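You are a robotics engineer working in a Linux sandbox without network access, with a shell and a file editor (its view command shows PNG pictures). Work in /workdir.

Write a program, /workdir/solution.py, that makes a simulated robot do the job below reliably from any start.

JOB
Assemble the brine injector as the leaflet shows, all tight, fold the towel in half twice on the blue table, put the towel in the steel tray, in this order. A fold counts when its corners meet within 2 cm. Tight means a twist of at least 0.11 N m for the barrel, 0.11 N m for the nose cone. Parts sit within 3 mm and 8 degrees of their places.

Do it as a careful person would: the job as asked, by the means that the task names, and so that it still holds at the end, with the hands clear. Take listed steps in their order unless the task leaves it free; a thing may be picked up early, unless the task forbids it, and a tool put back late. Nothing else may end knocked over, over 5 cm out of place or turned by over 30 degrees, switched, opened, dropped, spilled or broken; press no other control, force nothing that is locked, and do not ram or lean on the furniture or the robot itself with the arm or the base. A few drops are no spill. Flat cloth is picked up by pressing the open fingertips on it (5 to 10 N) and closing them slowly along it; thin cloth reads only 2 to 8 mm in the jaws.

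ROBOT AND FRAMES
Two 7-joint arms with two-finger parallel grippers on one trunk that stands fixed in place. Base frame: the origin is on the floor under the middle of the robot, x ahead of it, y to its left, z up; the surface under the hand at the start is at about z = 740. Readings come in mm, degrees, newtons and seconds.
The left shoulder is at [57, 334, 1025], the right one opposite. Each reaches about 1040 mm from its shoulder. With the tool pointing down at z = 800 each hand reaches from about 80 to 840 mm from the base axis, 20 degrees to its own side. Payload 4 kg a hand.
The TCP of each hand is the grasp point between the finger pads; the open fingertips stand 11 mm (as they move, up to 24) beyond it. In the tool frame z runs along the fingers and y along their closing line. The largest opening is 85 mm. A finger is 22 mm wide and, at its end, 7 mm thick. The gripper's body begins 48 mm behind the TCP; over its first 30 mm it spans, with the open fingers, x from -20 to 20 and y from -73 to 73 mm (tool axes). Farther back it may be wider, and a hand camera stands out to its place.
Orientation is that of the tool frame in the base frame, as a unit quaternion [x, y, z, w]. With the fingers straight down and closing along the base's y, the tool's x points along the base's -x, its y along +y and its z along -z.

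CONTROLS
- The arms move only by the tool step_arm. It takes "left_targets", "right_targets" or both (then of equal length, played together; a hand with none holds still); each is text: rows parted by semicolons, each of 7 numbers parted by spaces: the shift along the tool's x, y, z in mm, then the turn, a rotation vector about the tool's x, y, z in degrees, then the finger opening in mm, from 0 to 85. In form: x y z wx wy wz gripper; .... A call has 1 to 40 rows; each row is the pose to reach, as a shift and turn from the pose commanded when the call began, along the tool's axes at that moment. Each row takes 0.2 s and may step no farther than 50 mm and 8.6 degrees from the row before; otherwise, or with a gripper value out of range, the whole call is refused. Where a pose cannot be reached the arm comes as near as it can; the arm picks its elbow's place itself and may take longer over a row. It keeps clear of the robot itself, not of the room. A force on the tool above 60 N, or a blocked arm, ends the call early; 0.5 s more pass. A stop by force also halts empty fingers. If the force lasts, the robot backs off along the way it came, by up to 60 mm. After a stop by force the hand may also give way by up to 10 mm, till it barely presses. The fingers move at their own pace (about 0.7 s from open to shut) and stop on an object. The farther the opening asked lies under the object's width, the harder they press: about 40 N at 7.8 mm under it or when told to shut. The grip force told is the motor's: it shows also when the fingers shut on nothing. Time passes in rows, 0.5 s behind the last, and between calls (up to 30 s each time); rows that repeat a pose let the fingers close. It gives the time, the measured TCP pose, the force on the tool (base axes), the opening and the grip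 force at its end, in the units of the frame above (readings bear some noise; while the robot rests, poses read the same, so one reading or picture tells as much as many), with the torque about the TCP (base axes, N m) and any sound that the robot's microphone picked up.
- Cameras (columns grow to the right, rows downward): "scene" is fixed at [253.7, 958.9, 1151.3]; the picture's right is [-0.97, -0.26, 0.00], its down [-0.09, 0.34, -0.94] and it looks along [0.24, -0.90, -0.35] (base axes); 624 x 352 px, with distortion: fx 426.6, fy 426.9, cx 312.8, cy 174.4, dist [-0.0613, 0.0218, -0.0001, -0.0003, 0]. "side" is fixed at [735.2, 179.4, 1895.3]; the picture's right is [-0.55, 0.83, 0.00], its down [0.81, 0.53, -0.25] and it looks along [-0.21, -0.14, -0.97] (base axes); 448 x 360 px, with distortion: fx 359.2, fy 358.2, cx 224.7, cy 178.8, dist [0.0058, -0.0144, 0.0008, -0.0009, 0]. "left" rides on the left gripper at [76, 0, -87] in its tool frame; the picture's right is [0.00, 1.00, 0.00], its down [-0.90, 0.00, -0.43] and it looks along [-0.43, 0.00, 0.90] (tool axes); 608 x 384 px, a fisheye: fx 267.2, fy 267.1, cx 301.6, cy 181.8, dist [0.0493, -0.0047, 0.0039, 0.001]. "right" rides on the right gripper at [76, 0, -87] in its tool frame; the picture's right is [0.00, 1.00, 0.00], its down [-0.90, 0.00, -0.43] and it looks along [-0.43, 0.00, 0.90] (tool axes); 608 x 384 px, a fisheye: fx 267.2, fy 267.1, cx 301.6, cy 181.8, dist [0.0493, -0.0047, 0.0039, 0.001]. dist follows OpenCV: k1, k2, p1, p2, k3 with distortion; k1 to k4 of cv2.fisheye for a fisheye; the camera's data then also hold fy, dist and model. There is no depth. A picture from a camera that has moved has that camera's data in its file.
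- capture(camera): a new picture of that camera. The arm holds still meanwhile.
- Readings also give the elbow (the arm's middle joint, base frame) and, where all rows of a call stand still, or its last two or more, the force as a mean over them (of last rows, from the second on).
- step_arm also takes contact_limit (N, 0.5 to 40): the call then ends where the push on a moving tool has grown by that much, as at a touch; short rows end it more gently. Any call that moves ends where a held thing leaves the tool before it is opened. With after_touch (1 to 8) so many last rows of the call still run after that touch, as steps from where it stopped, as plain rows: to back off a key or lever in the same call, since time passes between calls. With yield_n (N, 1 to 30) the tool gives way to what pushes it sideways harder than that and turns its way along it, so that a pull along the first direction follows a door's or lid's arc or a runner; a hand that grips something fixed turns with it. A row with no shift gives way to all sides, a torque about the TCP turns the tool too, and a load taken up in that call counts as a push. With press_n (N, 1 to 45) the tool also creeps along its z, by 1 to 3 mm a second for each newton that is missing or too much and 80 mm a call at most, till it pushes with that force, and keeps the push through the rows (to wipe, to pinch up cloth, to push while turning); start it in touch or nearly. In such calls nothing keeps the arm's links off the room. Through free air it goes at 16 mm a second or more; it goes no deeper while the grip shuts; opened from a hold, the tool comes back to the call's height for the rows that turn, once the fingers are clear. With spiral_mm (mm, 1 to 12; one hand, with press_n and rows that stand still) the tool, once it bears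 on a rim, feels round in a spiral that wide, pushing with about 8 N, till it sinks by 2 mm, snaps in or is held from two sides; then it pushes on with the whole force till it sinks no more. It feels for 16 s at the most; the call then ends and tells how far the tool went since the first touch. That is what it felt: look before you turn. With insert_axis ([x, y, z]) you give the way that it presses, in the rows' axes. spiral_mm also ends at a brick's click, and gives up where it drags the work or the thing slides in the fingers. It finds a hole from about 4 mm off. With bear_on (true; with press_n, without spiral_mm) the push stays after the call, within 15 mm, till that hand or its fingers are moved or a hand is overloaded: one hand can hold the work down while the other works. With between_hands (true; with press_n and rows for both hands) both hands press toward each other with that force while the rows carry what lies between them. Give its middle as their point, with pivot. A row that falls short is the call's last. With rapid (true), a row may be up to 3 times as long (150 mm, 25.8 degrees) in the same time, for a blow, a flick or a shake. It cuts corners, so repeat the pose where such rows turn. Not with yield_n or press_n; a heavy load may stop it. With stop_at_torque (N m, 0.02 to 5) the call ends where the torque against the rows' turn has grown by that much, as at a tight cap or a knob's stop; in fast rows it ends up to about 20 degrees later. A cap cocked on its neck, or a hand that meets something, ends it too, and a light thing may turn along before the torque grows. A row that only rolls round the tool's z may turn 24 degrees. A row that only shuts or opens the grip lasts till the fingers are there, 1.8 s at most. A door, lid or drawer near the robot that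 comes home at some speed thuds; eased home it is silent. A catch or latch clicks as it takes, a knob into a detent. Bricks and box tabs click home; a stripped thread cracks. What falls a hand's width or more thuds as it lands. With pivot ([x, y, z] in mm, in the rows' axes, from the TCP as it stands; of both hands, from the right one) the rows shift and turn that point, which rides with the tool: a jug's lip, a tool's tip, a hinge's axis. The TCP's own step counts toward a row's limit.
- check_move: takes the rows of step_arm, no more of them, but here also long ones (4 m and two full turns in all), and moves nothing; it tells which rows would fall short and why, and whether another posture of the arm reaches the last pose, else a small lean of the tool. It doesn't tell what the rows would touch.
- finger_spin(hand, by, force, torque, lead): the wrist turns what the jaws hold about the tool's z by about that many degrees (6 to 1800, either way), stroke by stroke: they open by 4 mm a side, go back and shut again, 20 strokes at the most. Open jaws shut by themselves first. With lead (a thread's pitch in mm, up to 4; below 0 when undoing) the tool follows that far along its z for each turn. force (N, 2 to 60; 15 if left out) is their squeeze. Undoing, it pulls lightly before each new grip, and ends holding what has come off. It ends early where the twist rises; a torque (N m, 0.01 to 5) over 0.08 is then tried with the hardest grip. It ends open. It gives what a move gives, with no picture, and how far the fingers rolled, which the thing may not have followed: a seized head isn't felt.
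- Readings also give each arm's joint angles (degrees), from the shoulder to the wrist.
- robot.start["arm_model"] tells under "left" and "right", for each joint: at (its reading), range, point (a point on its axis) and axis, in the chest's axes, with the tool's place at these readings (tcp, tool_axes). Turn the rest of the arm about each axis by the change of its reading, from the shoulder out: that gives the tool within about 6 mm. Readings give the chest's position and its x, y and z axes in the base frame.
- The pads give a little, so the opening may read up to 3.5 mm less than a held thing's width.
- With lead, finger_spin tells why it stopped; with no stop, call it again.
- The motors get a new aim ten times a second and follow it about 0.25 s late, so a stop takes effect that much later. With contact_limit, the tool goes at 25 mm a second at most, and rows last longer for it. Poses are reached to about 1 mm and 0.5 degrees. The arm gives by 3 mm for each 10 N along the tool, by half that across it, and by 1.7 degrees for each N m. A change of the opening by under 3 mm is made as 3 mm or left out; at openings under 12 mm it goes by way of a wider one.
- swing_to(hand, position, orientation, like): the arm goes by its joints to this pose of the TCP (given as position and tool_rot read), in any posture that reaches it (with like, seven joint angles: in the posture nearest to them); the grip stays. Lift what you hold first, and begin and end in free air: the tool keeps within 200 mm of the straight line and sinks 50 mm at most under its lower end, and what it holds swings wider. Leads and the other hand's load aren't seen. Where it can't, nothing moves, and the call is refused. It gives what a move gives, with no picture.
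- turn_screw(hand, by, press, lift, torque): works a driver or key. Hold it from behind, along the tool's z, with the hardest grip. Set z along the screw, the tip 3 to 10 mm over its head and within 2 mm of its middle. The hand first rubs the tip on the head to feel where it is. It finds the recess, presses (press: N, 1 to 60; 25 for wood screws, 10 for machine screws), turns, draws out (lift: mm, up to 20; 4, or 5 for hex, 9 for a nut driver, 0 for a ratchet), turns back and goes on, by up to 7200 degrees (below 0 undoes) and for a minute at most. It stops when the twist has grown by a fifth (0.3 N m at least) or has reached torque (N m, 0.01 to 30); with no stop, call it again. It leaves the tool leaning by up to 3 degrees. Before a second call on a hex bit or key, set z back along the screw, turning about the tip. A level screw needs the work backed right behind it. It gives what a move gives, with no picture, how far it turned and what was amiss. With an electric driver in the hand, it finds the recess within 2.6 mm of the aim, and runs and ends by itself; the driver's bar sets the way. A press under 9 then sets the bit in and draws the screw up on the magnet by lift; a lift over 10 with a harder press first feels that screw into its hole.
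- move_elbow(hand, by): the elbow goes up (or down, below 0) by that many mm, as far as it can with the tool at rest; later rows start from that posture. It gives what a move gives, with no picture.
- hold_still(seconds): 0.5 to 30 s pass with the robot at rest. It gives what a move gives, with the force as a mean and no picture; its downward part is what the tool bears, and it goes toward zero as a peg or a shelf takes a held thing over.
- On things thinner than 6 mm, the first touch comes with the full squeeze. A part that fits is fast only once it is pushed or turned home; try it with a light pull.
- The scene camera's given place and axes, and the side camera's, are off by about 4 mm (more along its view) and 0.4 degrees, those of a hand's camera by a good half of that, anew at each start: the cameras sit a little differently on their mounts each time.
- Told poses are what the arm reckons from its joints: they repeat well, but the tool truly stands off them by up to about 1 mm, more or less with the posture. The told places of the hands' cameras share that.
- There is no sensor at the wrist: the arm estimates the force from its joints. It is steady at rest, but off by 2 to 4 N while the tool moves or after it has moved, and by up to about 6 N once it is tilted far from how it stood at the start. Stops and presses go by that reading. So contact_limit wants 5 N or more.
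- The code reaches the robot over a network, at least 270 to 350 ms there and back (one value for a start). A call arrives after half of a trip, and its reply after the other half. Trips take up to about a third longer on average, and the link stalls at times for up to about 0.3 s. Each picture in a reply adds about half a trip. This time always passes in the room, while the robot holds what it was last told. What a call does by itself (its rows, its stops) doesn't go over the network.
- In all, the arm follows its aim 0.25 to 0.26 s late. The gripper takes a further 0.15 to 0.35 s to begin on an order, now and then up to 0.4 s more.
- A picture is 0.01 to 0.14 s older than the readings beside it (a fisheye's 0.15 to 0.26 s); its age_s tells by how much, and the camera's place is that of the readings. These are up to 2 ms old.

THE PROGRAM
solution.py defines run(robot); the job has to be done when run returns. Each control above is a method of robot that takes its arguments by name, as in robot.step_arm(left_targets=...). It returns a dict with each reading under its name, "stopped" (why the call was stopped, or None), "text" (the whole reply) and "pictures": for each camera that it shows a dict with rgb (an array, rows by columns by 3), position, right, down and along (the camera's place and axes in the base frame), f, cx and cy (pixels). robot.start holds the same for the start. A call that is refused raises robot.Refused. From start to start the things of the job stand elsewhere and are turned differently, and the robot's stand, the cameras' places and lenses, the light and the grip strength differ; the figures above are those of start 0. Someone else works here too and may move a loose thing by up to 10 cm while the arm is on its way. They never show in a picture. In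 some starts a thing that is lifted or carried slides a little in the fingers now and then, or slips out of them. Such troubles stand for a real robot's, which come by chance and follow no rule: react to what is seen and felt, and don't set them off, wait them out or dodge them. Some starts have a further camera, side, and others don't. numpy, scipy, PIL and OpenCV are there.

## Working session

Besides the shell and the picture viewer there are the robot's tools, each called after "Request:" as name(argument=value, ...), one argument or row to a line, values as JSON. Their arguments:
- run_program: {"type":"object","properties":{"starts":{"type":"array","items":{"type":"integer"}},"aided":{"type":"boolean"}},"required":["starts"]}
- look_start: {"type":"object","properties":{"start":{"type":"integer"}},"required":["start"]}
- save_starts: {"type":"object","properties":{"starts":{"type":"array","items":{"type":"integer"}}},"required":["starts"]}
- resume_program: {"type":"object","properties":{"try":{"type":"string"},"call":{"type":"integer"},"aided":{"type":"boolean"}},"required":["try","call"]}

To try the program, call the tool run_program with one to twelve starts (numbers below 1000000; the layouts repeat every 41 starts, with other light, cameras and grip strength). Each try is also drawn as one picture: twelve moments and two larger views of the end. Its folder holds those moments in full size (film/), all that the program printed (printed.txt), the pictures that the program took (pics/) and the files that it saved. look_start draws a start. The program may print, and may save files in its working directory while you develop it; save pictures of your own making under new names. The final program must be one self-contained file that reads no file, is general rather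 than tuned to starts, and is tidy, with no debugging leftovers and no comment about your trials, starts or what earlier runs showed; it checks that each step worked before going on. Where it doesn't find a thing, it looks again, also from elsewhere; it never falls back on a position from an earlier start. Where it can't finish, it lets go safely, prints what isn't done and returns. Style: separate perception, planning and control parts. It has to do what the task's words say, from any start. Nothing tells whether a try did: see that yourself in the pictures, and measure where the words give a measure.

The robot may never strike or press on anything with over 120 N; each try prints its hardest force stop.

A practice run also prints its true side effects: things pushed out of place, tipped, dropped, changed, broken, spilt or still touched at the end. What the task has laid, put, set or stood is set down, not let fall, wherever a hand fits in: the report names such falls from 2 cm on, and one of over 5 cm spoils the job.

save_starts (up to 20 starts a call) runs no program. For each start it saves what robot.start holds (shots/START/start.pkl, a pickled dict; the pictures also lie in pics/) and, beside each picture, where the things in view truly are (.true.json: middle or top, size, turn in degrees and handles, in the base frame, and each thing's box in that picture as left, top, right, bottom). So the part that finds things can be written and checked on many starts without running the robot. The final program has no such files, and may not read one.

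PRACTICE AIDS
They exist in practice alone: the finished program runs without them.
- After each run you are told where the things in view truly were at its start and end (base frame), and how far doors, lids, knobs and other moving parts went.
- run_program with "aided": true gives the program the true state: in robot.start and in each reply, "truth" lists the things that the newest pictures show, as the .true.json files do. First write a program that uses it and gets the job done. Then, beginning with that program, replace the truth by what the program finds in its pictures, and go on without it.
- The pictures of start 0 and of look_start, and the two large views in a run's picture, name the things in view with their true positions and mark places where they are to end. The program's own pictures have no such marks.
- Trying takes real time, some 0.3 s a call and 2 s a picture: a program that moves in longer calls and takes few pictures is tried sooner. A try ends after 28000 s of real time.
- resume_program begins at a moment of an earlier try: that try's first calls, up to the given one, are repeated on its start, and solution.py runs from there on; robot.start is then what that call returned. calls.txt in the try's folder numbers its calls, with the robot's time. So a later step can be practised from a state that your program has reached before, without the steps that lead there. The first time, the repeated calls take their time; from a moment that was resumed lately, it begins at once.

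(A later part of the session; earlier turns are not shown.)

```bash
cd /workdir; cat src/h_plan2.py; cat exp/e8.py exp/dbg.py
```

```text
# ---------------------------------------------------------------------------
# Planning: how to hold a part
# ---------------------------------------------------------------------------

@dataclasses.dataclass(eq=False)
class Hold:
    tool: Pose  # in the part's frame
    width: float
    slant: tuple  # (azimuth, tilt) of the fingers against the part's axis
    backoff: float  # how far the open hand draws back till it is clear of the part
    cost: float


@dataclasses.dataclass
class Access:
    """The hand at a part, where it takes it up or lets it go."""

    hold: Hold
    part: Pose
    opening: float
    lift: float
    cost: float
    joints: np.ndarray = None  # rows: at the part, drawn back, lifted

    @property
    def tool(self):
        return self.part @ self.hold.tool

    @property
    def back(self):
        return self.tool @ Pose(-self.hold.backoff * Z)

    @property
    def over(self):
        return self.tool.shifted(self.lift * Z)

    @property
    def stops(self):
        return list(zip((self.tool, self.back, self.over), self.joints))


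def shortfall(value, enough):
    """From 1 at nothing to 0 at enough."""
    return np.maximum(1 - value / enough, 0) ** 2


@functools.cache
def holds_of(part):
    """The ways in which the pads get a fair hold of a part."""
    holds = {}
    tilts = (0, 12, 24, 35, 45, 55, 70, 90, 110, 135)[:8 if part.either_way_up else 10]
    for grip in part.grips:
        tip, line = fingertip(grip.width), lattice([0], [grip.wing], spaced(grip.low, grip.high, 0.5))
        azimuths = (90, 270) if grip.wing else range(0, 360, 30) if part.wings else (0,)
        spots = lattice(np.linspace(grip.high, grip.low, 5), (0, -7, 7), (2, 3.5, 5, 8, 12, 18))
        for slant in itertools.product(azimuths, {sign * tilt for tilt in tilts for sign in (1, -1)}):
            R = down(*slant)
            for height, aside, depth in spots:
                tool = Pose(vec(0, grip.wing, height) - R @ vec(aside, 0, tip - depth), R)
                local = tool.inverse() @ line
                touched = local[(np.abs(local[:, 0]) < 10) & (local[:, 2] < tip - 1) & (local[:, 2] > tip - 35)]
                key = (grip, slant, *np.rint(tool.p @ R / min(1.5, (grip.high - grip.low) / 7)))
                if len(touched) < 7 or key in holds:
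                    continue
                x, _, z = touched.mean(0)
                cost = (3 * shortfall(len(touched) / 2, 12) + shortfall(len(touched) / 2, 26) + (x / 8) ** 2
                        + max(tip - z - 16, 0) / 4 + abs(slant[1]) / 40 + 4 * (grip is not part.grips[0]))
                backoff = np.clip(tip - (tool.inverse() @ part.shape.vertices)[:, 2].min() + 25, 45, 95)
                holds[key] = Hold(tool, grip.width, slant, backoff, cost)
        for key in [key for key in holds if key[0] is grip]:
            balls = placed_at(hand_balls(grip.width + 2), [holds[key].tool])[0]
            if (part.shape.distance(balls[:, :3]) - balls[:, 3] * np.where(balls[:, 3] > 5, 1.15, 1)).min() < 0.5:
                del holds[key]
    return list(holds.values())


def end_holds_of(part):
    """Holds from end to end, which are good only for putting a lying part elsewhere."""
    length, R = part.shape.height, down(0, 90) @ turn(Z, 90)
    return [Hold(Pose(part.shape.middle - R @ vec(aside, 0, fingertip(length) - depth), R), length, (), 55, 8 - depth / 2 + abs(aside) / 4)
            for aside in range(-8, 9, 2) for depth in (2, 4) if length < 72]


def likenesses(part, pose, either_way=True):
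    """The poses in which a part looks the same; the first has its y level."""
    if part.wings:
        return [pose @ Pose(np.zeros(3), turn(Z, spin)) for spin in (0, 180)]
    poses = [pose] + [pose @ Pose(part.shape.height * Z, turn(Y, 180))] * (part.either_way_up and either_way)
    return [one @ Pose(np.zeros(3), turn(Z, bearing(one.R[2]) + spin)) for one in poses for spin in range(0, 360, 15)]


class Station:
    """One end of a transfer: the poses a part may have there, and how far it is lifted from them."""

    LEVELS = ("table", "board")

    def __init__(self, planner, arm, part, poses, lift=40.0, costs=0.0):
        self.planner, self.arm, self.part, self.poses, self.lift = planner, arm, part, poses, lift
        self.costs = np.zeros(len(poses)) + costs
        self.p, self.R = np.array([pose.p for pose in poses]), np.array([pose.R for pose in poses])
        self.guesses = {}

    def guess(self, holds):
        """For each hold and pose a first guess of the cost, from the arm's reach and the table alone."""
        fresh = {hold.slant: hold for hold in sorted(holds, key=lambda hold: -hold.cost) if hold.slant not in self.guesses}
        for slant, hold in fresh.items():
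            tools = [pose @ hold.tool for pose in self.poses]
            spans = np.array([norm(t.p - self.arm.kinematics.hand * t.R[:, 2] - self.arm.kinematics.shoulder) for t in tools])
            usable = np.flatnonzero((spans < 760) & (self.R[:, 2] @ hold.tool.R[:, 2] < 0.3))
            cost = np.full(len(tools), np.inf)
            if len(usable):
                cost[usable] = np.minimum(self.arm.kinematics.postures([tools[i] for i in usable])[1].min(1), 8)
            self.guesses[slant] = cost + self.costs + self.skew(self.R @ hold.tool.R)
        lowest = [self.p[:, 2] + ((hold.tool @ hand_balls(hold.width)[:, :3]) @ self.R[:, 2].T - hand_balls(hold.width)[:, 3:]).min(0)
                  for hold in holds]
        return np.where(np.array(lowest) > TABLE_Z + 1, [self.guesses[hold.slant] for hold in holds], np.inf)

    @staticmethod
    def skew(R):
        """What it costs that the fingers don't close on a level line."""
        return (R[:, 2, 1] / 0.25) ** 2

    def crowding(self, opening, p, R, shifts):
        """What it costs that the hand comes near things, at these poses and shifted from them."""
        balls = hand_balls(opening) + np.outer(hand_balls(opening)[:, 3] > 20, (0, 0, 0, 7))
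        balls = np.concatenate([placed(balls, p + shift, R) for shift in shifts], 1)
        levels = gaps(balls, [self.planner.things[name] for name in self.LEVELS], 6).min(1)
        others = gaps(balls, self.planner.obstacles(*self.LEVELS, "towel", self.part.name), 8).min(1)
        towel = gaps(balls, [self.planner.things["towel"]], 10).min(1)
        cost = 2 * shortfall(levels, 6) + 4 * shortfall(others, 8) + np.minimum(1 - towel / 10, 2)
        return np.where((levels > 1) & (others > 1.2), cost, np.inf)

    def best(self, hold, guesses):
        """The cheapest access with this hold, or None."""
        rows = np.argsort(guesses)[:min(np.isfinite(guesses).sum(), 48)]
        p, R = self.p[rows] + self.R[rows] @ hold.tool.p, self.R[rows] @ hold.tool.R
        cost = self.crowding(hold.width, p, R, [rise * Z for rise in (0, min(15, self.lift), self.lift / 2, self.lift)])
        rows, p, R, cost = (values[np.isfinite(cost)] for values in (rows, p, R, cost))
        if not len(rows):
            return None
        back = [-way * R[:, :, 2] for way in (0, 10, 22, hold.backoff)]
        openings = np.minimum(hold.width + vec(13, 6), 85)
        spread = np.array([self.crowding(opening, p, R, back) + extra for opening, extra in zip(openings, (0, 1.5))])
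        cost = cost + spread.min(0) + self.skew(R)
        for i in np.argsort(cost + guesses[rows])[:4]:
            access = Access(hold, self.poses[rows[i]], openings[spread[:, i].argmin()], self.lift, cost[i] + self.costs[rows[i]])
            if np.isfinite(cost[i]):
                access.joints, strain = self.planner.posture(self.arm, [access.tool, access.back, access.over])
                if np.isfinite(strain):
                    return dataclasses.replace(access, cost=access.cost + strain)
        return None


def plan_transfer(holds, stations, patience=40):
    """The cheapest accesses to the stations that share one hold, or None."""
    guesses = [station.guess(holds) for station in stations]
    bounds = np.array([hold.cost for hold in holds]) + sum(guess.min(1) for guess in guesses)
    best, least = None, np.inf
    for i in np.argsort(bounds):
        patience -= best is not None
        if bounds[i] >= least - 0.2 or not patience:
            break
        accesses = []
        for station, guess in zip(stations, guesses):
            if None not in accesses:
                accesses.append(station.best(holds[i], guess[i]))
        cost = np.inf if None in accesses else holds[i].cost + sum(access.cost for access in accesses)
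        if cost < least:
            best, least = accesses, cost
    return best, least


def matched(part, old, new):
    """Of the poses in which the part looks as at the new one, that nearest to the old."""
    if part.wings:
        return min(likenesses(part, new), key=lambda pose: old.gap(pose)[1])
    axis = new.R[:, 2] * (np.sign(new.R[:, 2] @ old.R[:, 2]) if part.either_way_up else 1)
    R = align(old.R[:, 2], axis) @ old.R
    return Pose(new @ part.shape.middle - R @ part.shape.middle, R)


def seat_pose(part, stand):
    return stand.pose @ Pose(vec(part.place, 0, part.seat))


def seat_station(planner, arm, part):
    pose = seat_pose(part, planner.things["stand"]).shifted(part.slide * Z)
    return Station(planner, arm, part, likenesses(part, pose, False), part.depth + 35)


def pick_station(planner, arm, part, pose):
    """A part that is on its way on to its seat has to be lifted right off."""
    above = pose @ part.shape.middle - seat_pose(part, planner.things["stand"]) @ part.shape.middle
    threaded = norm(above[:2]) < 6 and above[2] > -4
    return Station(planner, arm, part, likenesses(part, pose), 40 + threaded * max(part.entry - part.seat - above[2], 0))


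def free_spot(things, part):
    """A place on the table with room round it and in easy reach."""
    spots = things["stand"].pose @ lattice(range(-260, 61, 15), range(-230, 331, 15), [8])
    others = [body for name, body in things.items() if name not in ("table", "table top", part.name)]
    room = gaps(np.pad(spots, ((0, 0), (0, 1))), others, 150) - part.shape.extent
    rim = (TABLE_TOP.vertices.max(0) - np.abs(things["table top"].pose.inverse() @ spots))[:, :2].min(1) - part.shape.extent
    cost = 12 * shortfall(room, 65) + 12 * shortfall(rim, 55) + np.linalg.norm((spots - vec(490, 280, 0))[:, :2] / (90, 200), axis=1)
    return spots[cost.argmin()]


def rest_station(planner, arm, part):
    """Ways to set a part down in a free place, at what it costs the first arm to get it from there on to its seat."""
    spot, seat, poses, costs = free_spot(planner.things, part), seat_station(planner, planner.arms[0], part), [], []
    lies = [(np.eye(3), 2.0 * (part.shape.height > 45))]
    lies += [(turn(Z, yaw) @ turn(Y, 90), 6.0 * part.wings) for yaw in range(0, 180 if part.either_way_up else 360, 45)]
    for R, risk in lies:
        pick = pick_station(planner, seat.arm, part, resting(part, spot, R, TABLE_Z))
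        poses += pick.poses
        costs += [risk + min(plan_transfer(holds_of(part), [pick, seat], 8)[1], 30)] * len(pick.poses)
    return Station(planner, arm, part, poses, costs=costs)


@dataclasses.dataclass
class Transfer:
    arm: Arm
    part: Part
    pick: Access
    place: Access
    kind: str  # "seat", "aside", or "push" with the fingers shut


def plan_push(planner, arm, part):
    """Pushing a part along with the shut fingers, out of a tight spot to where it can be taken, or None."""
    body, options = planner.things[part.name], []
    station, points = pick_station(planner, arm, part, body.pose), body.pose @ part.shape.samples(6)
    shut, floor = Hold(Pose(np.zeros(3)), 0.0, (), 70, 0), level_under(body.middle, planner.things)
    for angle, length in itertools.product(range(0, 360, 30), (25, 42)):
        way = planner.things["stand"].pose.R @ heading(angle)
        track = np.pad(points + np.linspace(0, length, 8)[:, None, None] * way, ((0, 0), (0, 0), (0, 1)))
        rubbing = -gaps(track + (0, 0, 2, 0), planner.obstacles(part.name, "towel"), 0).min()
        behind = vec(*body.middle[:2], floor + 3.5) - (((body.middle - points) @ way).max() + 13) * way
        tools = [Pose(behind + aside * np.cross(Z, way), down(bearing(way) + yaw)) @ Pose(-fingertip(0) * Z)
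                 for aside in range(-10, 11) for yaw in (90, 270)]
        shifts = [*np.outer((15, 40, 70), Z), *np.outer(np.linspace(0, length + 5, 8), way), (length + 5) * way + 40 * Z]
        costs = station.crowding(0.0, np.array([t.p for t in tools]), np.array([t.R for t in tools]), shifts)
        shift = length * way
        options += [(cost + rubbing + norm((t.p - behind)[:2]) / 5 + length / 20, t, shift) for cost, t in zip(costs, tools) if rubbing < 7]
    tried = []
    for cost, tool, shift in sorted(options, key=lambda option: option[0]):
        joints, _ = planner.posture(arm, [tool, tool.shifted(70 * Z), tool.shifted(shift)]) if cost < np.inf else (None, 0)
        if joints is not None and not any(shift is other for other in tried):
            tried.append(shift)
            moved, hold = body.pose.shifted(shift), dataclasses.replace(shut, tool=body.pose.inverse() @ tool)
            if plan_transfer(holds_of(part) + end_holds_of(part), [pick_station(planner, arm, part, moved)], 1)[0]:
                return Transfer(arm, part, *(Access(hold, pose, 0.0, 70, cost, joints) for pose in (body.pose, moved)), "push")
    return None


def plan_step(planner, arm, part, loose, final):
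    """The next transfer towards getting a part on to its seat (final) or just elsewhere, or None.

    It may be a detour by a free place, the removal of a loose neighbour that is in the way, or a push."""
    def pick(subject):
        return pick_station(planner, arm, subject, planner.things[subject.name].pose)

    def detour(subject):
        return plan_transfer(holds_of(subject) + end_holds_of(subject), [pick(subject), rest_station(planner, arm, subject)])

    def distance(other):
        return planner.things[other.name].distance(planner.things[part.name].pose @ part.shape.vertices).min()

    direct, cost = plan_transfer(holds_of(part), [pick(part), seat_station(planner, arm, part)]) if final else (None, np.inf)
    aside, total = detour(part) if cost > 9 else (None, np.inf)
    if direct or aside:
        return Transfer(arm, part, *aside, "aside") if total + 2 < cost else Transfer(arm, part, *direct, "seat")
    for other in sorted((other for other in loose if other is not part and other.name in planner.things), key=distance):
        aside = distance(other) < 25 and detour(other)[0]
        if aside:
            return Transfer(arm, other, *aside, "aside")
    return plan_push(planner, arm, part)
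def tb(n):
    t = TRUTH[n]; return 'truth %s t%d y%d z%s' % (t['centre'], t['tilt'], t['yaw'], t['foot_top_z'])
def tw():
    t = TRUTH['towel']; c = np.array(t['own_corners'])
    return 'own %s open %s top %s' % ((c - [0, 0, 740]).astype(int).tolist(), t['lies_open'], t['top_z'] - 740), 'gaps', sorted(int(norm(a - b)) for a, b in itertools.combinations(c, 2)), {k: v for k, v in t.items() if k not in ('name', 'centre', 'corners', 'own_corners', 'lies_open', 'top_z', 'box')} or ''
def safe(f, *a):
    try: return f(*a)
    except Exception as e: return '-'
def wrap_method(owner, name, before=None, after=None):
    old = owner[name] if isinstance(owner, dict) else getattr(owner, name)
    def new(*a, **k):
        try: before and before(*a, **k)
        except Exception: log('SPYERR', traceback.format_exc())
        t0 = time.process_time()
        r = old(*a, **k); CPU[0] = time.process_time() - t0
        try: after and after(r, *a, **k)
        except Exception: log('SPYERR', traceback.format_exc())
        return r
    if isinstance(owner, dict): owner[name] = new
    else: setattr(owner, name, new)
CPU = [0]
def tag(t): TAG[0] = t
def spy_all(rig):
    G = globals(); now = lambda: 't=%.0f' % rig.reply['t']
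    real_print = print
    G['print'] = lambda *a, **k: real_print(*a, **k) if k else (real_print(*a), log('PRINT', *a))
    wrap_method(Scout, 'survey', lambda s: tag('survey'), lambda r, s: [log('SURVEY', now(), n, b.middle, b.axis, safe(tb, n)) for n, b in s.things.items() if n in PART or n == 'stand'])
    wrap_method(G, 'search', None, lambda r, p, *a: log('SEARCH', p.name, r[0] and r[0].middle, '%.2f' % r[1], 'cpu %.1f' % CPU[0], safe(tb, p.name)))
    wrap_method(G, 'find_furniture', None, lambda r, v: log('FURN', [(n, b.pose.p[:2].round().tolist(), round(float(s), 2)) for n, (b, s) in r.items()]))
    wrap_method(G, 'find_tray', None, lambda r, v: log('TRAY', r[0].pose.p, '%.0f %.2f' % (bearing(r[0].pose.R[:, 0]), r[1]), TRUTH.get('tray', {}).get('top')))
    wrap_method(Scout, 'hunt', lambda s, p, spot: (tag(p.name + ' hunt'), log('HUNT', p.name, spot, safe(tb, p.name))))
    wrap_method(Assembly, 'persist', lambda s, p, aim: (tag(p.name + ' look'), log('=====', p.name, aim, now())))
    wrap_method(G, 'plan_step', None, lambda r, *a: log('STEP', 'cpu %.1f' % CPU[0], r and ' '.join(map(str, (r.arm.name, r.part.name, r.kind, r.pick.hold.slant, 'hold', r.pick.hold.tool.p, 'costs', np.array([r.pick.hold.cost, r.pick.cost, r.place.cost]), 'open', r.pick.opening, r.place.opening, 'pick z', r.pick.tool.R[:, 2], 'place z', r.place.tool.R[:, 2])))))
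    scores = []
    wrap_method(G, 'recognise', None, lambda r, *a: scores.append(r[1]))
    wrap_method(G, 'match', None, lambda r, e, b, reaches: len(reaches) == 1 and log('SEEN', e[0].part.name, b.middle, b.axis, 'scores %.2f %.2f' % (scores[-1], r), safe(tb, e[0].part.name)))
    wrap_method(Assembly, 'take', lambda s, step: tag(step.part.name + ' take'), lambda r, s, step: log('TAKEN', 'width %.1f' % step.arm.width))
    wrap_method(Assembly, 'line_up', lambda s, p, place: tag(p.name + ' align'), lambda r, s, p, place: log('MOUTH', r and r.p))
    wrap_method(StandViews, 'held', None, lambda r, s, p, pose, tool: log('HELD', p.name, r[0].middle, r[0].axis, 'sup %.2f' % r[1], 'change', (tool.inverse() @ r[0].middle) - (tool.inverse() @ (pose @ p.shape.middle)), rotvec(tool.R.T @ r[0].pose.R @ pose.R.T @ tool.R), 'off', s.mouth(p) - r[0].pose.p, 'known', [round(k.support, 2) for k in s.known], 'cpu %.1f' % CPU[0], safe(tb, p.name)))
    wrap_method(Assembly, 'bring', None, lambda r, s, *a: log('   bottom', (s.hand.pose @ s.hand.load.pose).p - TABLE_Z * Z, 'TOUCH' * bool(r)))
    wrap_method(Assembly, 'insert', lambda s, p, m: tag(p.name + ' insert'), lambda r, s, p, m: log('INSERT', r, (s.hand.pose @ s.hand.load.pose).p - TABLE_Z * Z))
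    wrap_method(Assembly, 'press_home', None, lambda r, s, p, c: log('PRESSED', 'clicks', rig.clicks - c, (s.hand.pose @ s.hand.load.pose).p - TABLE_Z * Z))
    wrap_method(Assembly, 'spin', None, lambda r, s, *a: log('SPIN', r, {k: v for k, v in rig.reply.items() if not k.startswith(('left', 'right', 'chest', 'truth', 'text', 'pic'))}))
    wrap_method(Assembly, 'check', lambda s, p, seat: tag(p.name + ' done'))
    wrap_method(StandViews, 'seated', None, lambda r, s, p, pose: log('SEATED', p.name, r[0].pose.p - TABLE_Z * Z, 'rise %.1f' % (r[0].pose.p[2] - pose.p[2]), 'sup %.2f' % r[1], safe(tb, p.name)))
    def looked(o, s):
        r = o.rectangle(); own = np.array(TRUTH['towel']['own_corners']) if 'towel' in TRUTH else np.zeros((1, 3))
        log('LOOK', now(), 'folds', s.folds, 'area %.2f' % (o.area / 9e4), 'rect %.0f %.0f %.2f' % r[1:], 'corners', [(round(c.score, 2), int(np.linalg.norm(own - c.point, axis=1).min())) for c in o.corners], 'hems', [int(h.length) for h in o.hems() if h.length > 80], 'mids', len(o.hem_middles()), *safe(tw))
    wrap_method(TowelWork, 'inspect', lambda s: tag('inspect%d' % s.folds), looked)
    def planned(r, *a):
        option, courses = r; tag('pre')
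        if courses: log('PLAN', '%.1fs' % CPU[0], 'optcost %.1f' % option.cost, 'span %.0f' % norm(option.stages[2][0].point - option.stages[2][-1].point), 'drop %.0f' % (option.stages[4][0].point[2] - 755), 'way %.0f' % bearing(option.stages[-1][0].outward), [(c.arm.name, round(float(c.cost), 1), c.poses[1].p.round().tolist(), round(angle_between(c.poses[1].R[:, 2], -Z))) for c in courses])
    wrap_method(G, 'plan_handling', None, planned)
    def drawn(r, s, courses, stages, step):
        log('DRAW', stages.start, r, [c.arm.width for c in courses])
        if HANG and stages.start == 3 and (s.folds or courses[0].poses[5].p[2] < 950):
            tag('hang%d' % s.folds); rig.robot.capture(camera='scene'); log('HANG', *safe(tw))
    wrap_method(TowelWork, 'draw', None, drawn)
    wrap_method(Outline, 'likeness_near', None, lambda r, *a: log('LIKE', r))
HANG = False
def begin(robot):
    robot = Spy(robot); rig = robot.rig = Rig(robot); spy_all(rig)
    return rig, Scout(rig)
def guarded(rig, *jobs):
    for job in jobs:
        try: job()
        except Exception: log('FAIL', traceback.format_exc()); print('FAIL', traceback.format_exc().splitlines()[-1]); rig.let_go()
    log('END t=%.0f cpu %.0f' % (rig.reply['t'], time.process_time()))
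def towel_only(rig, scout):
    far = scout.overview()
    rig.things['injector'] = Body(Shape(Lathe((22, 70), (22, 240)), Box((-8, -40, 70), (8, 40, 85)), Lathe((8, 12), (8, 52), at=(-52, 0))), rig.things['stand'].pose)
    rig.things['towel'] = find_towel(far[2:], rig.things) or scout.hunt_towel()
    TowelWork(rig, scout).run()
def assembly_only(rig, scout):
    scout.survey(); Assembly(rig, scout).run()
def run(robot):
    rig, scout = begin(robot)
    guarded(rig, lambda: assembly_only(rig, scout), lambda: TowelWork(rig, scout).run())


# ---- practice only ----
import pickle, time, traceback
np.set_printoptions(precision=1, suppress=True, linewidth=170)
LOG = open('log.txt', 'w')
TRUTH = {}
COUNT = [0]
TAG = ['']
PART = {p.name: p for p in PARTS}
def log(*a): print(*a, file=LOG, flush=True)
def take_truth(r):
    for t in r.get('truth') or []:
        TRUTH[{'steel tray': 'tray'}.get(t['name'], t['name'])] = t
class Spy:
    def __init__(self, robot):
        self.robot, self.start, self.Refused = robot, robot.start, robot.Refused
        self.last = robot.start; self.n = 0; self.rig = None
        take_truth(robot.start)
        pickle.dump(robot.start, open('start.pkl', 'wb'))
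    def __getattr__(self, name):
        def call(**kw):
            t0 = self.last.get('t', 0)
            try:
                r = getattr(self.robot, name)(**kw)
            except self.robot.Refused as e:
                log('REFUSED', name, {k: v for k, v in kw.items() if 'targets' not in k}, e); raise
            self.n += 1
            take_truth(r)
            if name == 'capture' and kw['camera'] == 'scene': pass
            elif name == 'capture':
                COUNT[0] += 1
                state = {k: v for k, v in self.last.items() if k not in ('pictures', 'text', 'truth', 'arm_model')}
                extra = {}
                if self.rig:
                    extra = dict(things={k: (b.pose.p, b.pose.R) for k, b in self.rig.things.items()},
                                 mounts={a.name: (a.mount.p, a.mount.R) for a in self.rig.arms},
                                 loads={a.name: a.load and (a.load.pose.p, a.load.pose.R) for a in self.rig.arms},
                                 table=dict(self.rig.table_colours))
                f = 'v%03d_%s_%s.pkl' % (COUNT[0], kw['camera'], TAG[0].replace(' ', '-'))
                pickle.dump({'pic': r['pictures'][kw['camera']], 'state': state, 'truth': r.get('truth'), **extra}, open(f, 'wb'))
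                log('  #%d %s' % (self.n, f))
            elif name == 'check_move':
                if 'every row is in reach' not in r['text']: log('  #%d check' % self.n, r['text'][:300])
            elif 'left_position' in r:
                dq = max(np.abs(np.array(r[h + '_joint angles']) - self.last[h + '_joint angles']).max() for h in ('left', 'right'))
                self.last = r
                hands = [h for h in ('left', 'right') if kw.get('hand') == h or h + '_targets' in kw] or ['left']
                text = [l for l in r['text'].split('\n') if l and not l.startswith(('t:', 'left_', 'right_', 'chest', 'truth')) and 'joints allow a turn' not in l]
                opts = {k: v for k, v in kw.items() if 'targets' not in k and k not in ('hand', 'position', 'orientation', 'like')}
                log('  #%d %s t=%.1f' % (self.n, name, r['t']), *['%s %s F%s w%.1f' % (h[0], np.array(r[h + '_position']), np.array(r[h + '_ft_force']), r[h + '_gripper_width']) for h in hands],
                    opts or '', 'rows %d' % (1 + [v for k, v in kw.items() if 'targets' in k][0].count(';')) if name == 'step_arm' else '', 'q%d' % dq, ' '.join(text)[:400], ('dq %.0f' % np.abs(np.array(r[kw['hand'] + '_joint angles']) - kw['like']).max()) if 'like' in kw else '')
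            return r
        return call
def true_body(name):
    t = TRUTH[name]; shape = PART[name].shape
    yaw = t['yaw'] + (90 if name in ('plunger', 'winged cap') else 0)
    R = turn(Z, yaw) @ turn(Y, t['tilt'])
    p = resting(PART[name], t['centre'], R, max(740, t['foot_top_z'][0])); q = Pose(np.array(t['centre']) - R @ shape.middle, R)
    return PART[name].at(p if abs(p.p[2] - q.p[2]) < 1.1 else q)
```

```bash
cd /workdir; cat tools/fake.py tmp/fk3.py tools/par.sh tools/lv.sh tools/build.sh; cat src/g_parts.py
```

```text
"""Kinematic stand-in for the robot: catches coding errors before a real try."""
import sys,pickle,json,glob,os,copy,time
import numpy as np
from scipy.spatial.transform import Rotation
sys.path.insert(0,'/workdir/tools')
from truth import truth
class Refused(Exception): pass
class Fake:
    Refused=Refused; grip=2.5; spins=0
    def __init__(self,s,G):
        self.G=G; self.start=pickle.load(open(f'/workdir/shots/{s}/start.pkl','rb')); self.start['truth']=list(truth(s).values())
        self.r={k:v for k,v in self.start.items() if k not in('pictures','truth')}; self.r['stopped']=None; self.r['text']=''
        self.K={n:G['Kinematics'](self.start,n) for n in('left','right')}
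    def pose(self,n): return self.G['Pose'](self.r[n+'_position'],Rotation.from_quat(self.r[n+'_tool_rot']).as_matrix())
    def swing_to(self,hand,position,orientation,like):
        self.r=dict(self.r); self.r['t']+=1.3+np.abs(np.array(like)-self.r[hand+'_joint angles']).max()/20
        self.r[hand+'_position']=position; self.r[hand+'_tool_rot']=orientation; self.r[hand+'_joint angles']=like; return self.r
    def step_arm(self,**kw):
        self.r=dict(self.r)
        for n in('left','right'):
            if n+'_targets' in kw:
                rows=np.array([[float(x) for x in r.split()] for r in kw[n+'_targets'].split(';')]); assert len(rows)<=40
                Ps=[self.G['Pose'](np.zeros(3))]+[self.G['Pose'](r[:3],self.G['from_rotvec'](r[3:6])) for r in rows]
                g=np.max([a.gap(b) for a,b in zip(Ps,Ps[1:])],axis=0)
                if g[0]>50 or g[1]>8.6: print('FAKE: row too long',g); raise Refused('row')
                for r_ in Ps[1:-1]:
                    q,c=self.K[n].postures([self.pose(n)@r_]); c=c[0]+np.abs(q[0]-self.r[n+'_joint angles']).max(-1)/3
                    if np.isfinite(c.min()): self.r[n+'_joint angles']=q[0,c.argmin()].tolist()
                P=self.pose(n)@self.G['Pose'](rows[-1,:3],self.G['from_rotvec'](rows[-1,3:6]))
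                self.r[n+'_position']=P.p.tolist(); self.r[n+'_tool_rot']=Rotation.from_matrix(P.R).as_quat().tolist(); self.r[n+'_gripper_width']=max(rows[-1,6],self.grip if n=='left' else 2.5)
                q,c=self.K[n].postures([P]); c=c[0]+np.abs(q[0]-self.r[n+'_joint angles']).max(-1)/3
                if np.isinf(c.min()): print('FAKE: out of reach',n,P.p)
                else: self.r[n+'_joint angles']=q[0,c.argmin()].tolist()
        self.r['t']+=1.0+0.2*len(rows); return self.r
    def check_move(self,**kw): return {'text':'every row is in reach','stopped':None}
    def hold_still(self,**kw): return self.r
    def finger_spin(self,**kw):
        self.spins+=1; r=dict(self.r); r['t']+=65 if self.spins%2 else 5; self.r=dict(r); r.update({'stopped':'twist','fingers rolled':690 if self.spins%2 else 2}); return r
    def capture(self,camera):
        pic=dict(self.start['pictures'][camera]); G=self.G
        if camera in('left','right'):
            C=self.pose(camera)@G['CAMERA']; pic.update(position=C.p,right=C.R[:,0],down=C.R[:,1],along=C.R[:,2])
            if 'render' in G: pic['rgb']=G['render'](pic,self)
        return {'pictures':{camera:pic},'stopped':None,'text':''}
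if __name__=='__main__':
    d='/workdir/tmp/fake/'+sys.argv[1]; os.makedirs(d,exist_ok=True); os.chdir(d)
    for s in sys.argv[1:]:
        for f in glob.glob('*.pkl'): os.remove(f)
        G={}; exec(compile(open('/workdir/solution.py').read(),'solution.py','exec'),G); t=time.time()
        F=Fake(int(s),G); G['SEED']=int(s); G['run'](F); print(s,'sim %.0f cpu %.1f'%(F.r['t'],time.time()-t),'swings',open('log.txt').read().count('swing_to'),[l.strip() for l in open('log.txt') if l.startswith('PRINT') or ('Error' in l or 'Failure' in l or 'Trouble' in l) and 'raise' not in l],flush=True)
exec(open('/workdir/tmp/fk2.py').read().split('def opening_scene')[0])
def pickle_dump(*a): pass
pickle = type('P', (), {'dump': staticmethod(pickle_dump)})
def find_furniture(views):
    T = TRUTH; t = np.array(T['blue table']['top']); b = T['drying board']
    l = T.get('leaflet', {'yaw': -90, 'centre': t + [150, 80, 0]}); R = turn(Z, wrap(l['yaw'] + 90, 180))
    th = {'table top': Body(TABLE_TOP, Pose(t)), 'stand': Body(STAND, Pose(t + [-50, 245, 0]), colour='white'), 'board': Body(BOARD, on_table(*b['centre'][:2], b['yaw'] + 90)),
          'tray': Body(TRAY, on_table(*T['tray'].get('top', T['tray'].get('centre'))[:2], T['tray']['yaw'])), 'leaflet': Body(LEAFLET, Pose(vec(*l['centre'][:2], 740) - R @ vec(96, 0, 0), R @ LEAFLET_LEAN))}
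    CLOTH.update(pose=on_table(*T['towel']['centre'][:2], 37 * SEED), size=(220, 220), cut=(-10, -120)[SEED % 2]); CLOTH['tray'] = th['tray']
    return {n: (b, 1) for n, b in th.items()}
def find_tray(views): return CLOTH['tray'], 1
def camera_mount(*a): return Pose(np.zeros(3))
def refine(body, *a, **k): return body, 1
def find_towel(*a): return heap_round(np.array(TRUTH['towel']['centre']) + 95 * Lathe.CIRCLE, 55)
def search(part, *a): return true_body(part.name), 0.9
def recognise(part, views, spot, things, reach): return things[part.name], 0.9
class Evidence:
    def __init__(self, view, part, things): self.part = part
def match(*a): return 0.9
class StandViews:
    known = []
    def __init__(self, views, things, bearer, hiding=()): self.things = things
    def mouth(self, part): return self.things['stand'].pose @ vec(part.place, 0, part.entry)
    def held(self, part, pose, tool): return part.at(pose), 0.9
    def seated(self, part, pose): return part.at(pose), 0.9
_take, _bring, _release, _press = Assembly.take, Assembly.bring, Assembly.release, Assembly.press_home
def take(self, step): self.rig.robot.robot.grip = step.pick.hold.width; self.part = step.part; return _take(self, step)
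def release(self, arm, access): _release(self, arm, access); self.rig.robot.robot.grip = 2.5
def bring(self, pose, step, limit=6):
    low = TABLE_Z + self.part.seat + 1 - pose.p[2]
    _bring(self, pose.shifted(max(low, 0) * Z), step, limit); return low > 0
def press_home(self, part, clicks): self.rig.clicks += 1
Assembly.take, Assembly.bring, Assembly.release, Assembly.press_home = take, bring, release, press_home
#!/bin/bash
# par.sh script starts... : run on two cores
S=$1; shift; export OMP_NUM_THREADS=1 OPENBLAS_NUM_THREADS=1
printf '%s\n' "$@" | xargs -P2 -n1 python $S
#!/bin/bash
# lv.sh run start [from-regex] [to-regex]: compact log
f=$(printf 'runs/%03d_start%d/log.txt' $1 $2)
sed -n "/${3:-.}/,/${4:-ZZZZ}/p" /workdir/$f | sed -E "s/(left|right) joints allow a turn about the tool's z of: \[[^]]*\]//g; s/: the force on the tool changed by as much as was asked; the commanded pose now lies on the row's line, as far along as the tool got/ TOUCH/; s/step_arm //; s/\{'contact_limit': ([0-9.]+)\}/cl\1/; s/ +/ /g"
#!/bin/sh
cd /workdir
if [ -n "$1" ]; then cat src/*.py exp/dbg.py "$@" > solution.py; else cat src/*.py > solution.py; fi
python -m py_compile solution.py && wc -l solution.py


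# ---------------------------------------------------------------------------
# Perception: the parts
# ---------------------------------------------------------------------------

def known_edges(view, bodies):
    """How far the edges of these bodies' boxes account for each of the view's edges."""
    drawn = np.zeros(view.edges.shape, np.uint8)
    for body, piece in ((body, piece) for body in bodies for piece in body.shape.pieces if isinstance(piece, Box)):
        for i, j in ((i, i | bit) for i in range(8) for bit in (1, 2, 4) if not i & bit):
            points = body.pose @ np.linspace(piece.vertices[i], piece.vertices[j], 2 + int(body.shape.extent / 30))
            for a, b in itertools.pairwise(view.project(points)):
                if norm(b - a) < 200:
                    cv2.line(drawn[(round(bearing(b - a) / 30) + 3) % 6], np.int32(a + 0.5), np.int32(b + 0.5), 1, 5)
    return (drawn | np.roll(drawn, 1, 0) | np.roll(drawn, -1, 0)) * np.float32(0.85)


class Evidence:
    """What one view says for and against a part at each pixel, given the other things that are known."""

    def __init__(self, view, part, things):
        self.view, self.part = view, part
        others = {name: body for name, body in things.items() if name not in ("table", "table top", "board", part.name)}
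        self.hiding = [*view.hiding, *(body for name, body in others.items() if name != "towel")]
        taken = view.silhouette([body for name, body in others.items() if name in PART_NAMED], 1) | ~view.open_to_view
        stand = view.silhouette([things["stand"]], 1)
        cluttered = view.silhouette([others[name] for name in ("towel", "leaflet", "tray") if name in others], 2)
        self.edges = view.edges * np.float32(view.open_to_view)
        if part.colour in GREYS:
            cluttered |= ~view.silhouette([things["table top"]])
            self.edges = self.edges * (1 - known_edges(view, [things[name] for name in ("stand", "board", "table top")]))
            self.edges *= np.where(taken | cluttered, np.float32(0.25), np.float32(1))
        self.regions = {}
        for colour in {piece.colour or part.colour for piece in part.pieces}:
            region = 2 * (self.shine(stand) if colour == "steel" else view.likeness(colour)) - 1
            doubtful = cluttered if colour in GREYS else (cluttered | stand) & (region < 0)
            self.regions[colour] = np.where(taken | doubtful, np.float32(-0.1), region)

    def shine(self, stand):
        """Steel is grey or full of glints; against the stand it is the cooler of the two."""
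        warmth = self.view.tint[..., 0] - self.view.tint[..., 1]
        cooler = under(warmth, np.median(warmth[stand]) - 0.045, 0.03) if stand.any() else 0
        grey = self.view.likeness("steel") * np.where(stand, np.maximum(cooler, 0.4), 1)
        return np.float32(np.maximum(grey, over(cv2.GaussianBlur(self.edges.max(0), (0, 0), 2.5), 0.65, 0.12)))

    def scores(self, R, middles):
        """How well the part, turned as R, fits with its middle at each of these nearby points."""
        shape, view, centre = self.part.shape, self.view, middles.mean(0)
        pose = Pose(centre - R @ shape.middle, R)
        points, outwards, owners = outline(shape, pose, view.pose.p, spacing=shape.extent / 8)
        rim = view.project(points)
        normals = units(view.project(points + outwards) - rim)
        shifts = (view.project(middles) - view.project(centre))[:, None]
        height, width = view.light.shape

        def cells(pixels):
            moved = np.rint(pixels + shifts).astype(int)
            return np.clip(moved[..., 1], 0, height - 1), np.clip(moved[..., 0], 0, width - 1)

        directions = np.rint(np.degrees(np.arctan2(normals[:, 1], normals[:, 0])) / 30).astype(int) % 6
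        total = self.edges[(directions, *cells(rim))].sum(1)
        for i, piece in enumerate(shape.pieces):
            region, own = self.regions[piece.colour or self.part.colour], owners == i
            core = (rim[own] + view.project(pose @ piece.vertices.mean(0))) / 2
            total += (region[cells(rim[own] - 1.6 * normals[own])] + region[cells(core)]).sum(1) / 2
            total -= np.maximum(region[cells(rim[own] + 2.2 * normals[own])], 0).sum(1)
        return total / (2 * max(len(rim), 1))

    def ends_agree(self, body):
        """Above zero where a part with a blind hole shows a dark end and a full end where it should."""
        agreement = 0.0
        for end, side in ((0, -1), (body.shape.height, 1)):
            spots = body.pose @ (end * Z + 0.45 * self.part.bore * Lathe.CIRCLE[::6])
            facing = side * body.axis @ unit(self.view.pose.p - spots[0])
            if self.part.bore and facing > 0.2 and not hidden(spots, self.view.pose.p, self.hiding).any():
                pixels = self.view.project(np.stack([spots, body.pose @ body.shape.samples(30)[:8]]))
                own = self.view.light[self.view.silhouette([body])]
                brightness = sample(self.view.light, pixels)[0].mean() / np.percentile(own, 60) if len(own) else 0.7
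                agreement += side * np.clip((brightness - 0.68) / 0.2, -1, 1) * min(facing / 0.4, 1)
        return agreement


def match(evidence, body, reaches):
    """Fit a part's body to the views within its play; returns how well they then bear it out."""
    support = fit([Sighting(e.view, body, hiding=e.hiding, spacing=max(1.0, body.shape.extent / 22)) for e in evidence], reaches)
    return 0.4 * support + 0.6 * np.mean([e.scores(body.pose.R, body.middle[None])[0] + 0.06 * e.ends_agree(body) for e in evidence])


def lies_of(part):
    """The ways in which a part may be turned where it rests, each with how unusual that is."""
    length = part.shape.extent
    lies = []
    for tilt in (0, 25, 50, 75, 90, 105, 130, 155, 180)[:5 if part.either_way_up else 9]:
        if (part.wings and tilt not in (0, 90, 180)) or (length > 20 and part is not CONE and tilt in (25, 50, 130, 155)):
            continue
        step = 360 if tilt in (0, 180) and not part.wings else 12 if length > 20 and tilt in (0, 75, 90, 105, 180) else 30
        span = 180 if (part.wings and tilt != 90) or (part.either_way_up and tilt == 90) else 360
        lies += [(turn(Z, yaw) @ turn(Y, tilt), 0.03 * (tilt % 90 > 0) + 0.02 * (tilt > 110)) for yaw in range(0, span, step)]
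    return lies


def level_under(point, things):
    """The height of what a thing at this point rests on."""
    tops = [things[name].pose.p[2] + things[name].shape.pieces[0].high[2] for name in ("board", "stand", "tray") if name in things
            and things[name].shape.pieces[0].distance(things[name].pose.inverse() @ vec(*point[:2], TABLE_Z + 2)) < 0]
    return max(tops, default=TABLE_Z)


def resting(part, middle, R, level):
    """The pose of a part turned as R, its middle over a point, its lowest point on a level."""
    lowest = ((part.shape.vertices - part.shape.middle) @ R[2]).min()
    return Pose(vec(*middle[:2], level - lowest) - R @ part.shape.middle, R)


def recognise(part, views, spot, things, reach):
    """The part as it best fits the pictures within reach of a spot, and its score."""
    views = [view for view in views if sample(np.float32(view.open_to_view), view.project(spot[None, None]))[0, 0] > 0.5]
    views = sorted(views, key=lambda view: norm(view.pose.p - spot))[:3]
    if not views:
        return None, 0.0
    evidence = [Evidence(view, part, things) for view in views]
    fixed = [things[name] for name in ("table", "board", "stand") if name in things]
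    offsets = lattice(*[spaced(-reach, reach, max(2, reach / 11))] * 2, (0, 11))
    guesses = []
    for R, oddness in lies_of(part):
        middles = resting(part, spot, R, TABLE_Z) @ part.shape.middle + offsets
        scores = np.mean([e.scores(R, middles) for e in evidence], axis=0) - oddness
        guesses.append((scores.max(), Pose(middles[scores.argmax()] - R @ part.shape.middle, R)))
    guesses.sort(key=lambda guess: -guess[0])

    def gap(pose):
        return min(thing.distance(pose @ part.shape.samples(6)).min() for thing in fixed)

    def judged(pose, play):
        body = part.at(pose, play)
        score = match(evidence, body, (5, 3, 2, 1.5))
        toppled = part.shape.height < 35 and not part.either_way_up and body.axis[2] < 0.5
        return score - 0.03 * max(abs(gap(body.pose)) - 2, 0) - 0.04 * toppled, body

    starts, results = [], []
    for rough, pose in guesses:
        if len(starts) < 4 and rough > guesses[0][0] - 0.15 and all(angle_between(pose.R[:, 2], s.R[:, 2]) > 40 for s in starts):
            starts.append(pose)
    if part.name in things and norm((things[part.name].middle - spot)[:2]) < reach:
        starts.append(things[part.name].pose)
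    for pose in starts:
        score, body = judged(pose, (5, 5, 4, 12, 12, 12))
        results.append((score - 0.025, body))
        tilt = angle_between(body.axis, Z)
        if abs(wrap(tilt, 90)) < 15:
            upright = round(tilt / 90) != 1
            R = align(body.axis, Z * np.sign(body.axis[2]) if upright else body.axis * [1, 1, 0]) @ body.pose.R
            results.append(judged(resting(part, body.middle, R, level_under(body.middle, things)), (5, 5, 0.3, 0, 0, 12)))
    score, body = max(results, key=lambda result: result[0])
    sight = unit(unit(body.middle - views[0].pose.p) - Z)
    return part.at(body.pose.shifted(sight * gap(body.pose) * (0 < gap(body.pose) < 5))), score


def likely_spots(part, views, things, count=6):
    """Places on the table where the pictures show a patch of the part's colour."""
    def shown(view):
        return np.maximum(Evidence(view, part, things).regions[part.colour], 0) * ~view.silhouette([things["leaflet"]], 12)

    top = TopView(views, shown, TABLE_Z + 14, step=3.0)
    inside = np.abs(things["table top"].pose.inverse() @ top.points) < TABLE_TOP.vertices.max(0) + (-9, -9, 99)
    patches, girth = np.nan_to_num(top.values) * inside.all(-1), np.ptp(part.pieces[0].vertices, axis=0).min()
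    strength = ndimage.gaussian_filter(patches, girth / 8) - 0.8 * ndimage.gaussian_filter(patches, part.shape.extent / 2)
    spots = []
    while len(spots) < count and strength.max() > 0.07:
        peak = top.points[np.unravel_index(strength.argmax(), strength.shape)]
        near = np.linalg.norm(top.points - peak, axis=-1) < 1.4 * part.shape.extent + 8
        spots.append(np.average(top.points[near], axis=0, weights=np.maximum(strength[near], 1e-4) ** 2))
        strength[near] = 0
    return spots


def search(part, views, things, doubt):
    """The best match for the part anywhere on the table, and its score less the doubt of its place."""
    spots = [things["board"].pose @ vec(*side * vec(*part.holder), 20) for side in (1, -1) if part.holder]
    spots += likely_spots(part, views, things)
    if part.colour == "steel":
        spots += [things["stand"].pose @ vec(x, y, 20) for x in (-45, 5) for y in (-30, 30)]
    best = None, 0.0
    for spot in spots:
        body, score = recognise(part, views, spot, things, 14 + 0.4 * part.shape.extent)
        remoteness = max(min(norm(view.pose.p - spot) for view in views) - 380, 0) / 800
        if body:
            best = max(best, (body, score - remoteness - doubt(body)), key=lambda found: found[1])
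        if best[1] > 0.62:
            break
    return best


class StandViews:
    """Pictures of the stand from the working hand and the helping hand, their cameras set right by what is known there."""

    def __init__(self, views, things, bearer, hiding=()):
        stand = things["stand"]
        self.target = stand if bearer == "stand" else things[bearer].at(things[bearer].pose, (1.2, 1.2, 1.2, 0.3, 0.3, 0))
        self.cameras = list(zip(views[::-1], (loose_mount(1.5, 0.2), loose_mount(0.7, 0.1))))
        self.others = [body for name, body in things.items() if name not in ("table", "table top", "board")]
        self.known = [Sighting(view, body, mount, [*view.hiding, *hiding, *(b for b in self.others if b is not own)], spacing, weight)
                      for view, mount in self.cameras
                      for body, own, spacing, weight in ((self.target, things[bearer], 1.0, 1.0), (stand, stand, 3.0, 0.15))]
        fit(self.known, (7, 5, 3, 2))

    def mouth(self, part):
        """Where the part's lower end first meets what takes it."""
        return self.target.pose @ (vec(part.place, 0, part.entry) if part.bearer == "stand" else self.target.shape.height * Z)

    def sightings(self, body, steady=False):
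        return [Sighting(view, body, Body(None, mount.pose, frame=mount.frame) if steady else mount, [*view.hiding, *self.others], 0.8)
                for view, mount in self.cameras]

    def best_fit(self, guesses, reaches):
        """Of these (body, doubt) the one that fits best, moved on to its outline, and its support less its doubt."""
        return max(((body, fit(self.sightings(body, True), reaches) - doubt) for body, doubt in guesses), key=lambda found: found[1])

    def held(self, part, pose, tool):
        """A held part near the pose that it should have, and its support. It may have slid or swung between the pads."""
        pads = tool @ Pose(12 * Z)
        body, support = self.best_fit([(part.at(pose, (2, 0.5, 2, 0.3, 0.45, 0.45), pads), 0)], (3.5, 2.5, 2, 1.5))
        if support < 0.62:
            slides = [pads @ Pose(vec(x, 0, z), turn(Y, swing)) @ pads.inverse() for x, z, swing in itertools.chain(
                lattice((-5, 0, 5), (-5, 0, 5, 10), [0]), lattice([0], (0, 6), (-30, -20, -10, 10, 20, 30)))]
            slid = self.best_fit([(part.at(slide @ pose, (3, 0.5, 3, 0.3, 2, 0.6), pads), 0.1) for slide in slides], (6, 4, 2.5, 1.5))
            body, support = max((body, support), slid, key=lambda found: found[1])
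        fit(self.known + self.sightings(body), (2, 1.5))
        return body, support

    def seated(self, part, pose):
        """A part on the stand at or above this pose, and its support."""
        guesses = [(part.at(pose.shifted(rise * Z), (0.7, 0.7, 3, 0.2, 0.2, 1)), rise / 150) for rise in (0, 5, 10)]
        return self.best_fit(guesses, (4, 2.5, 2, 1.5))
```

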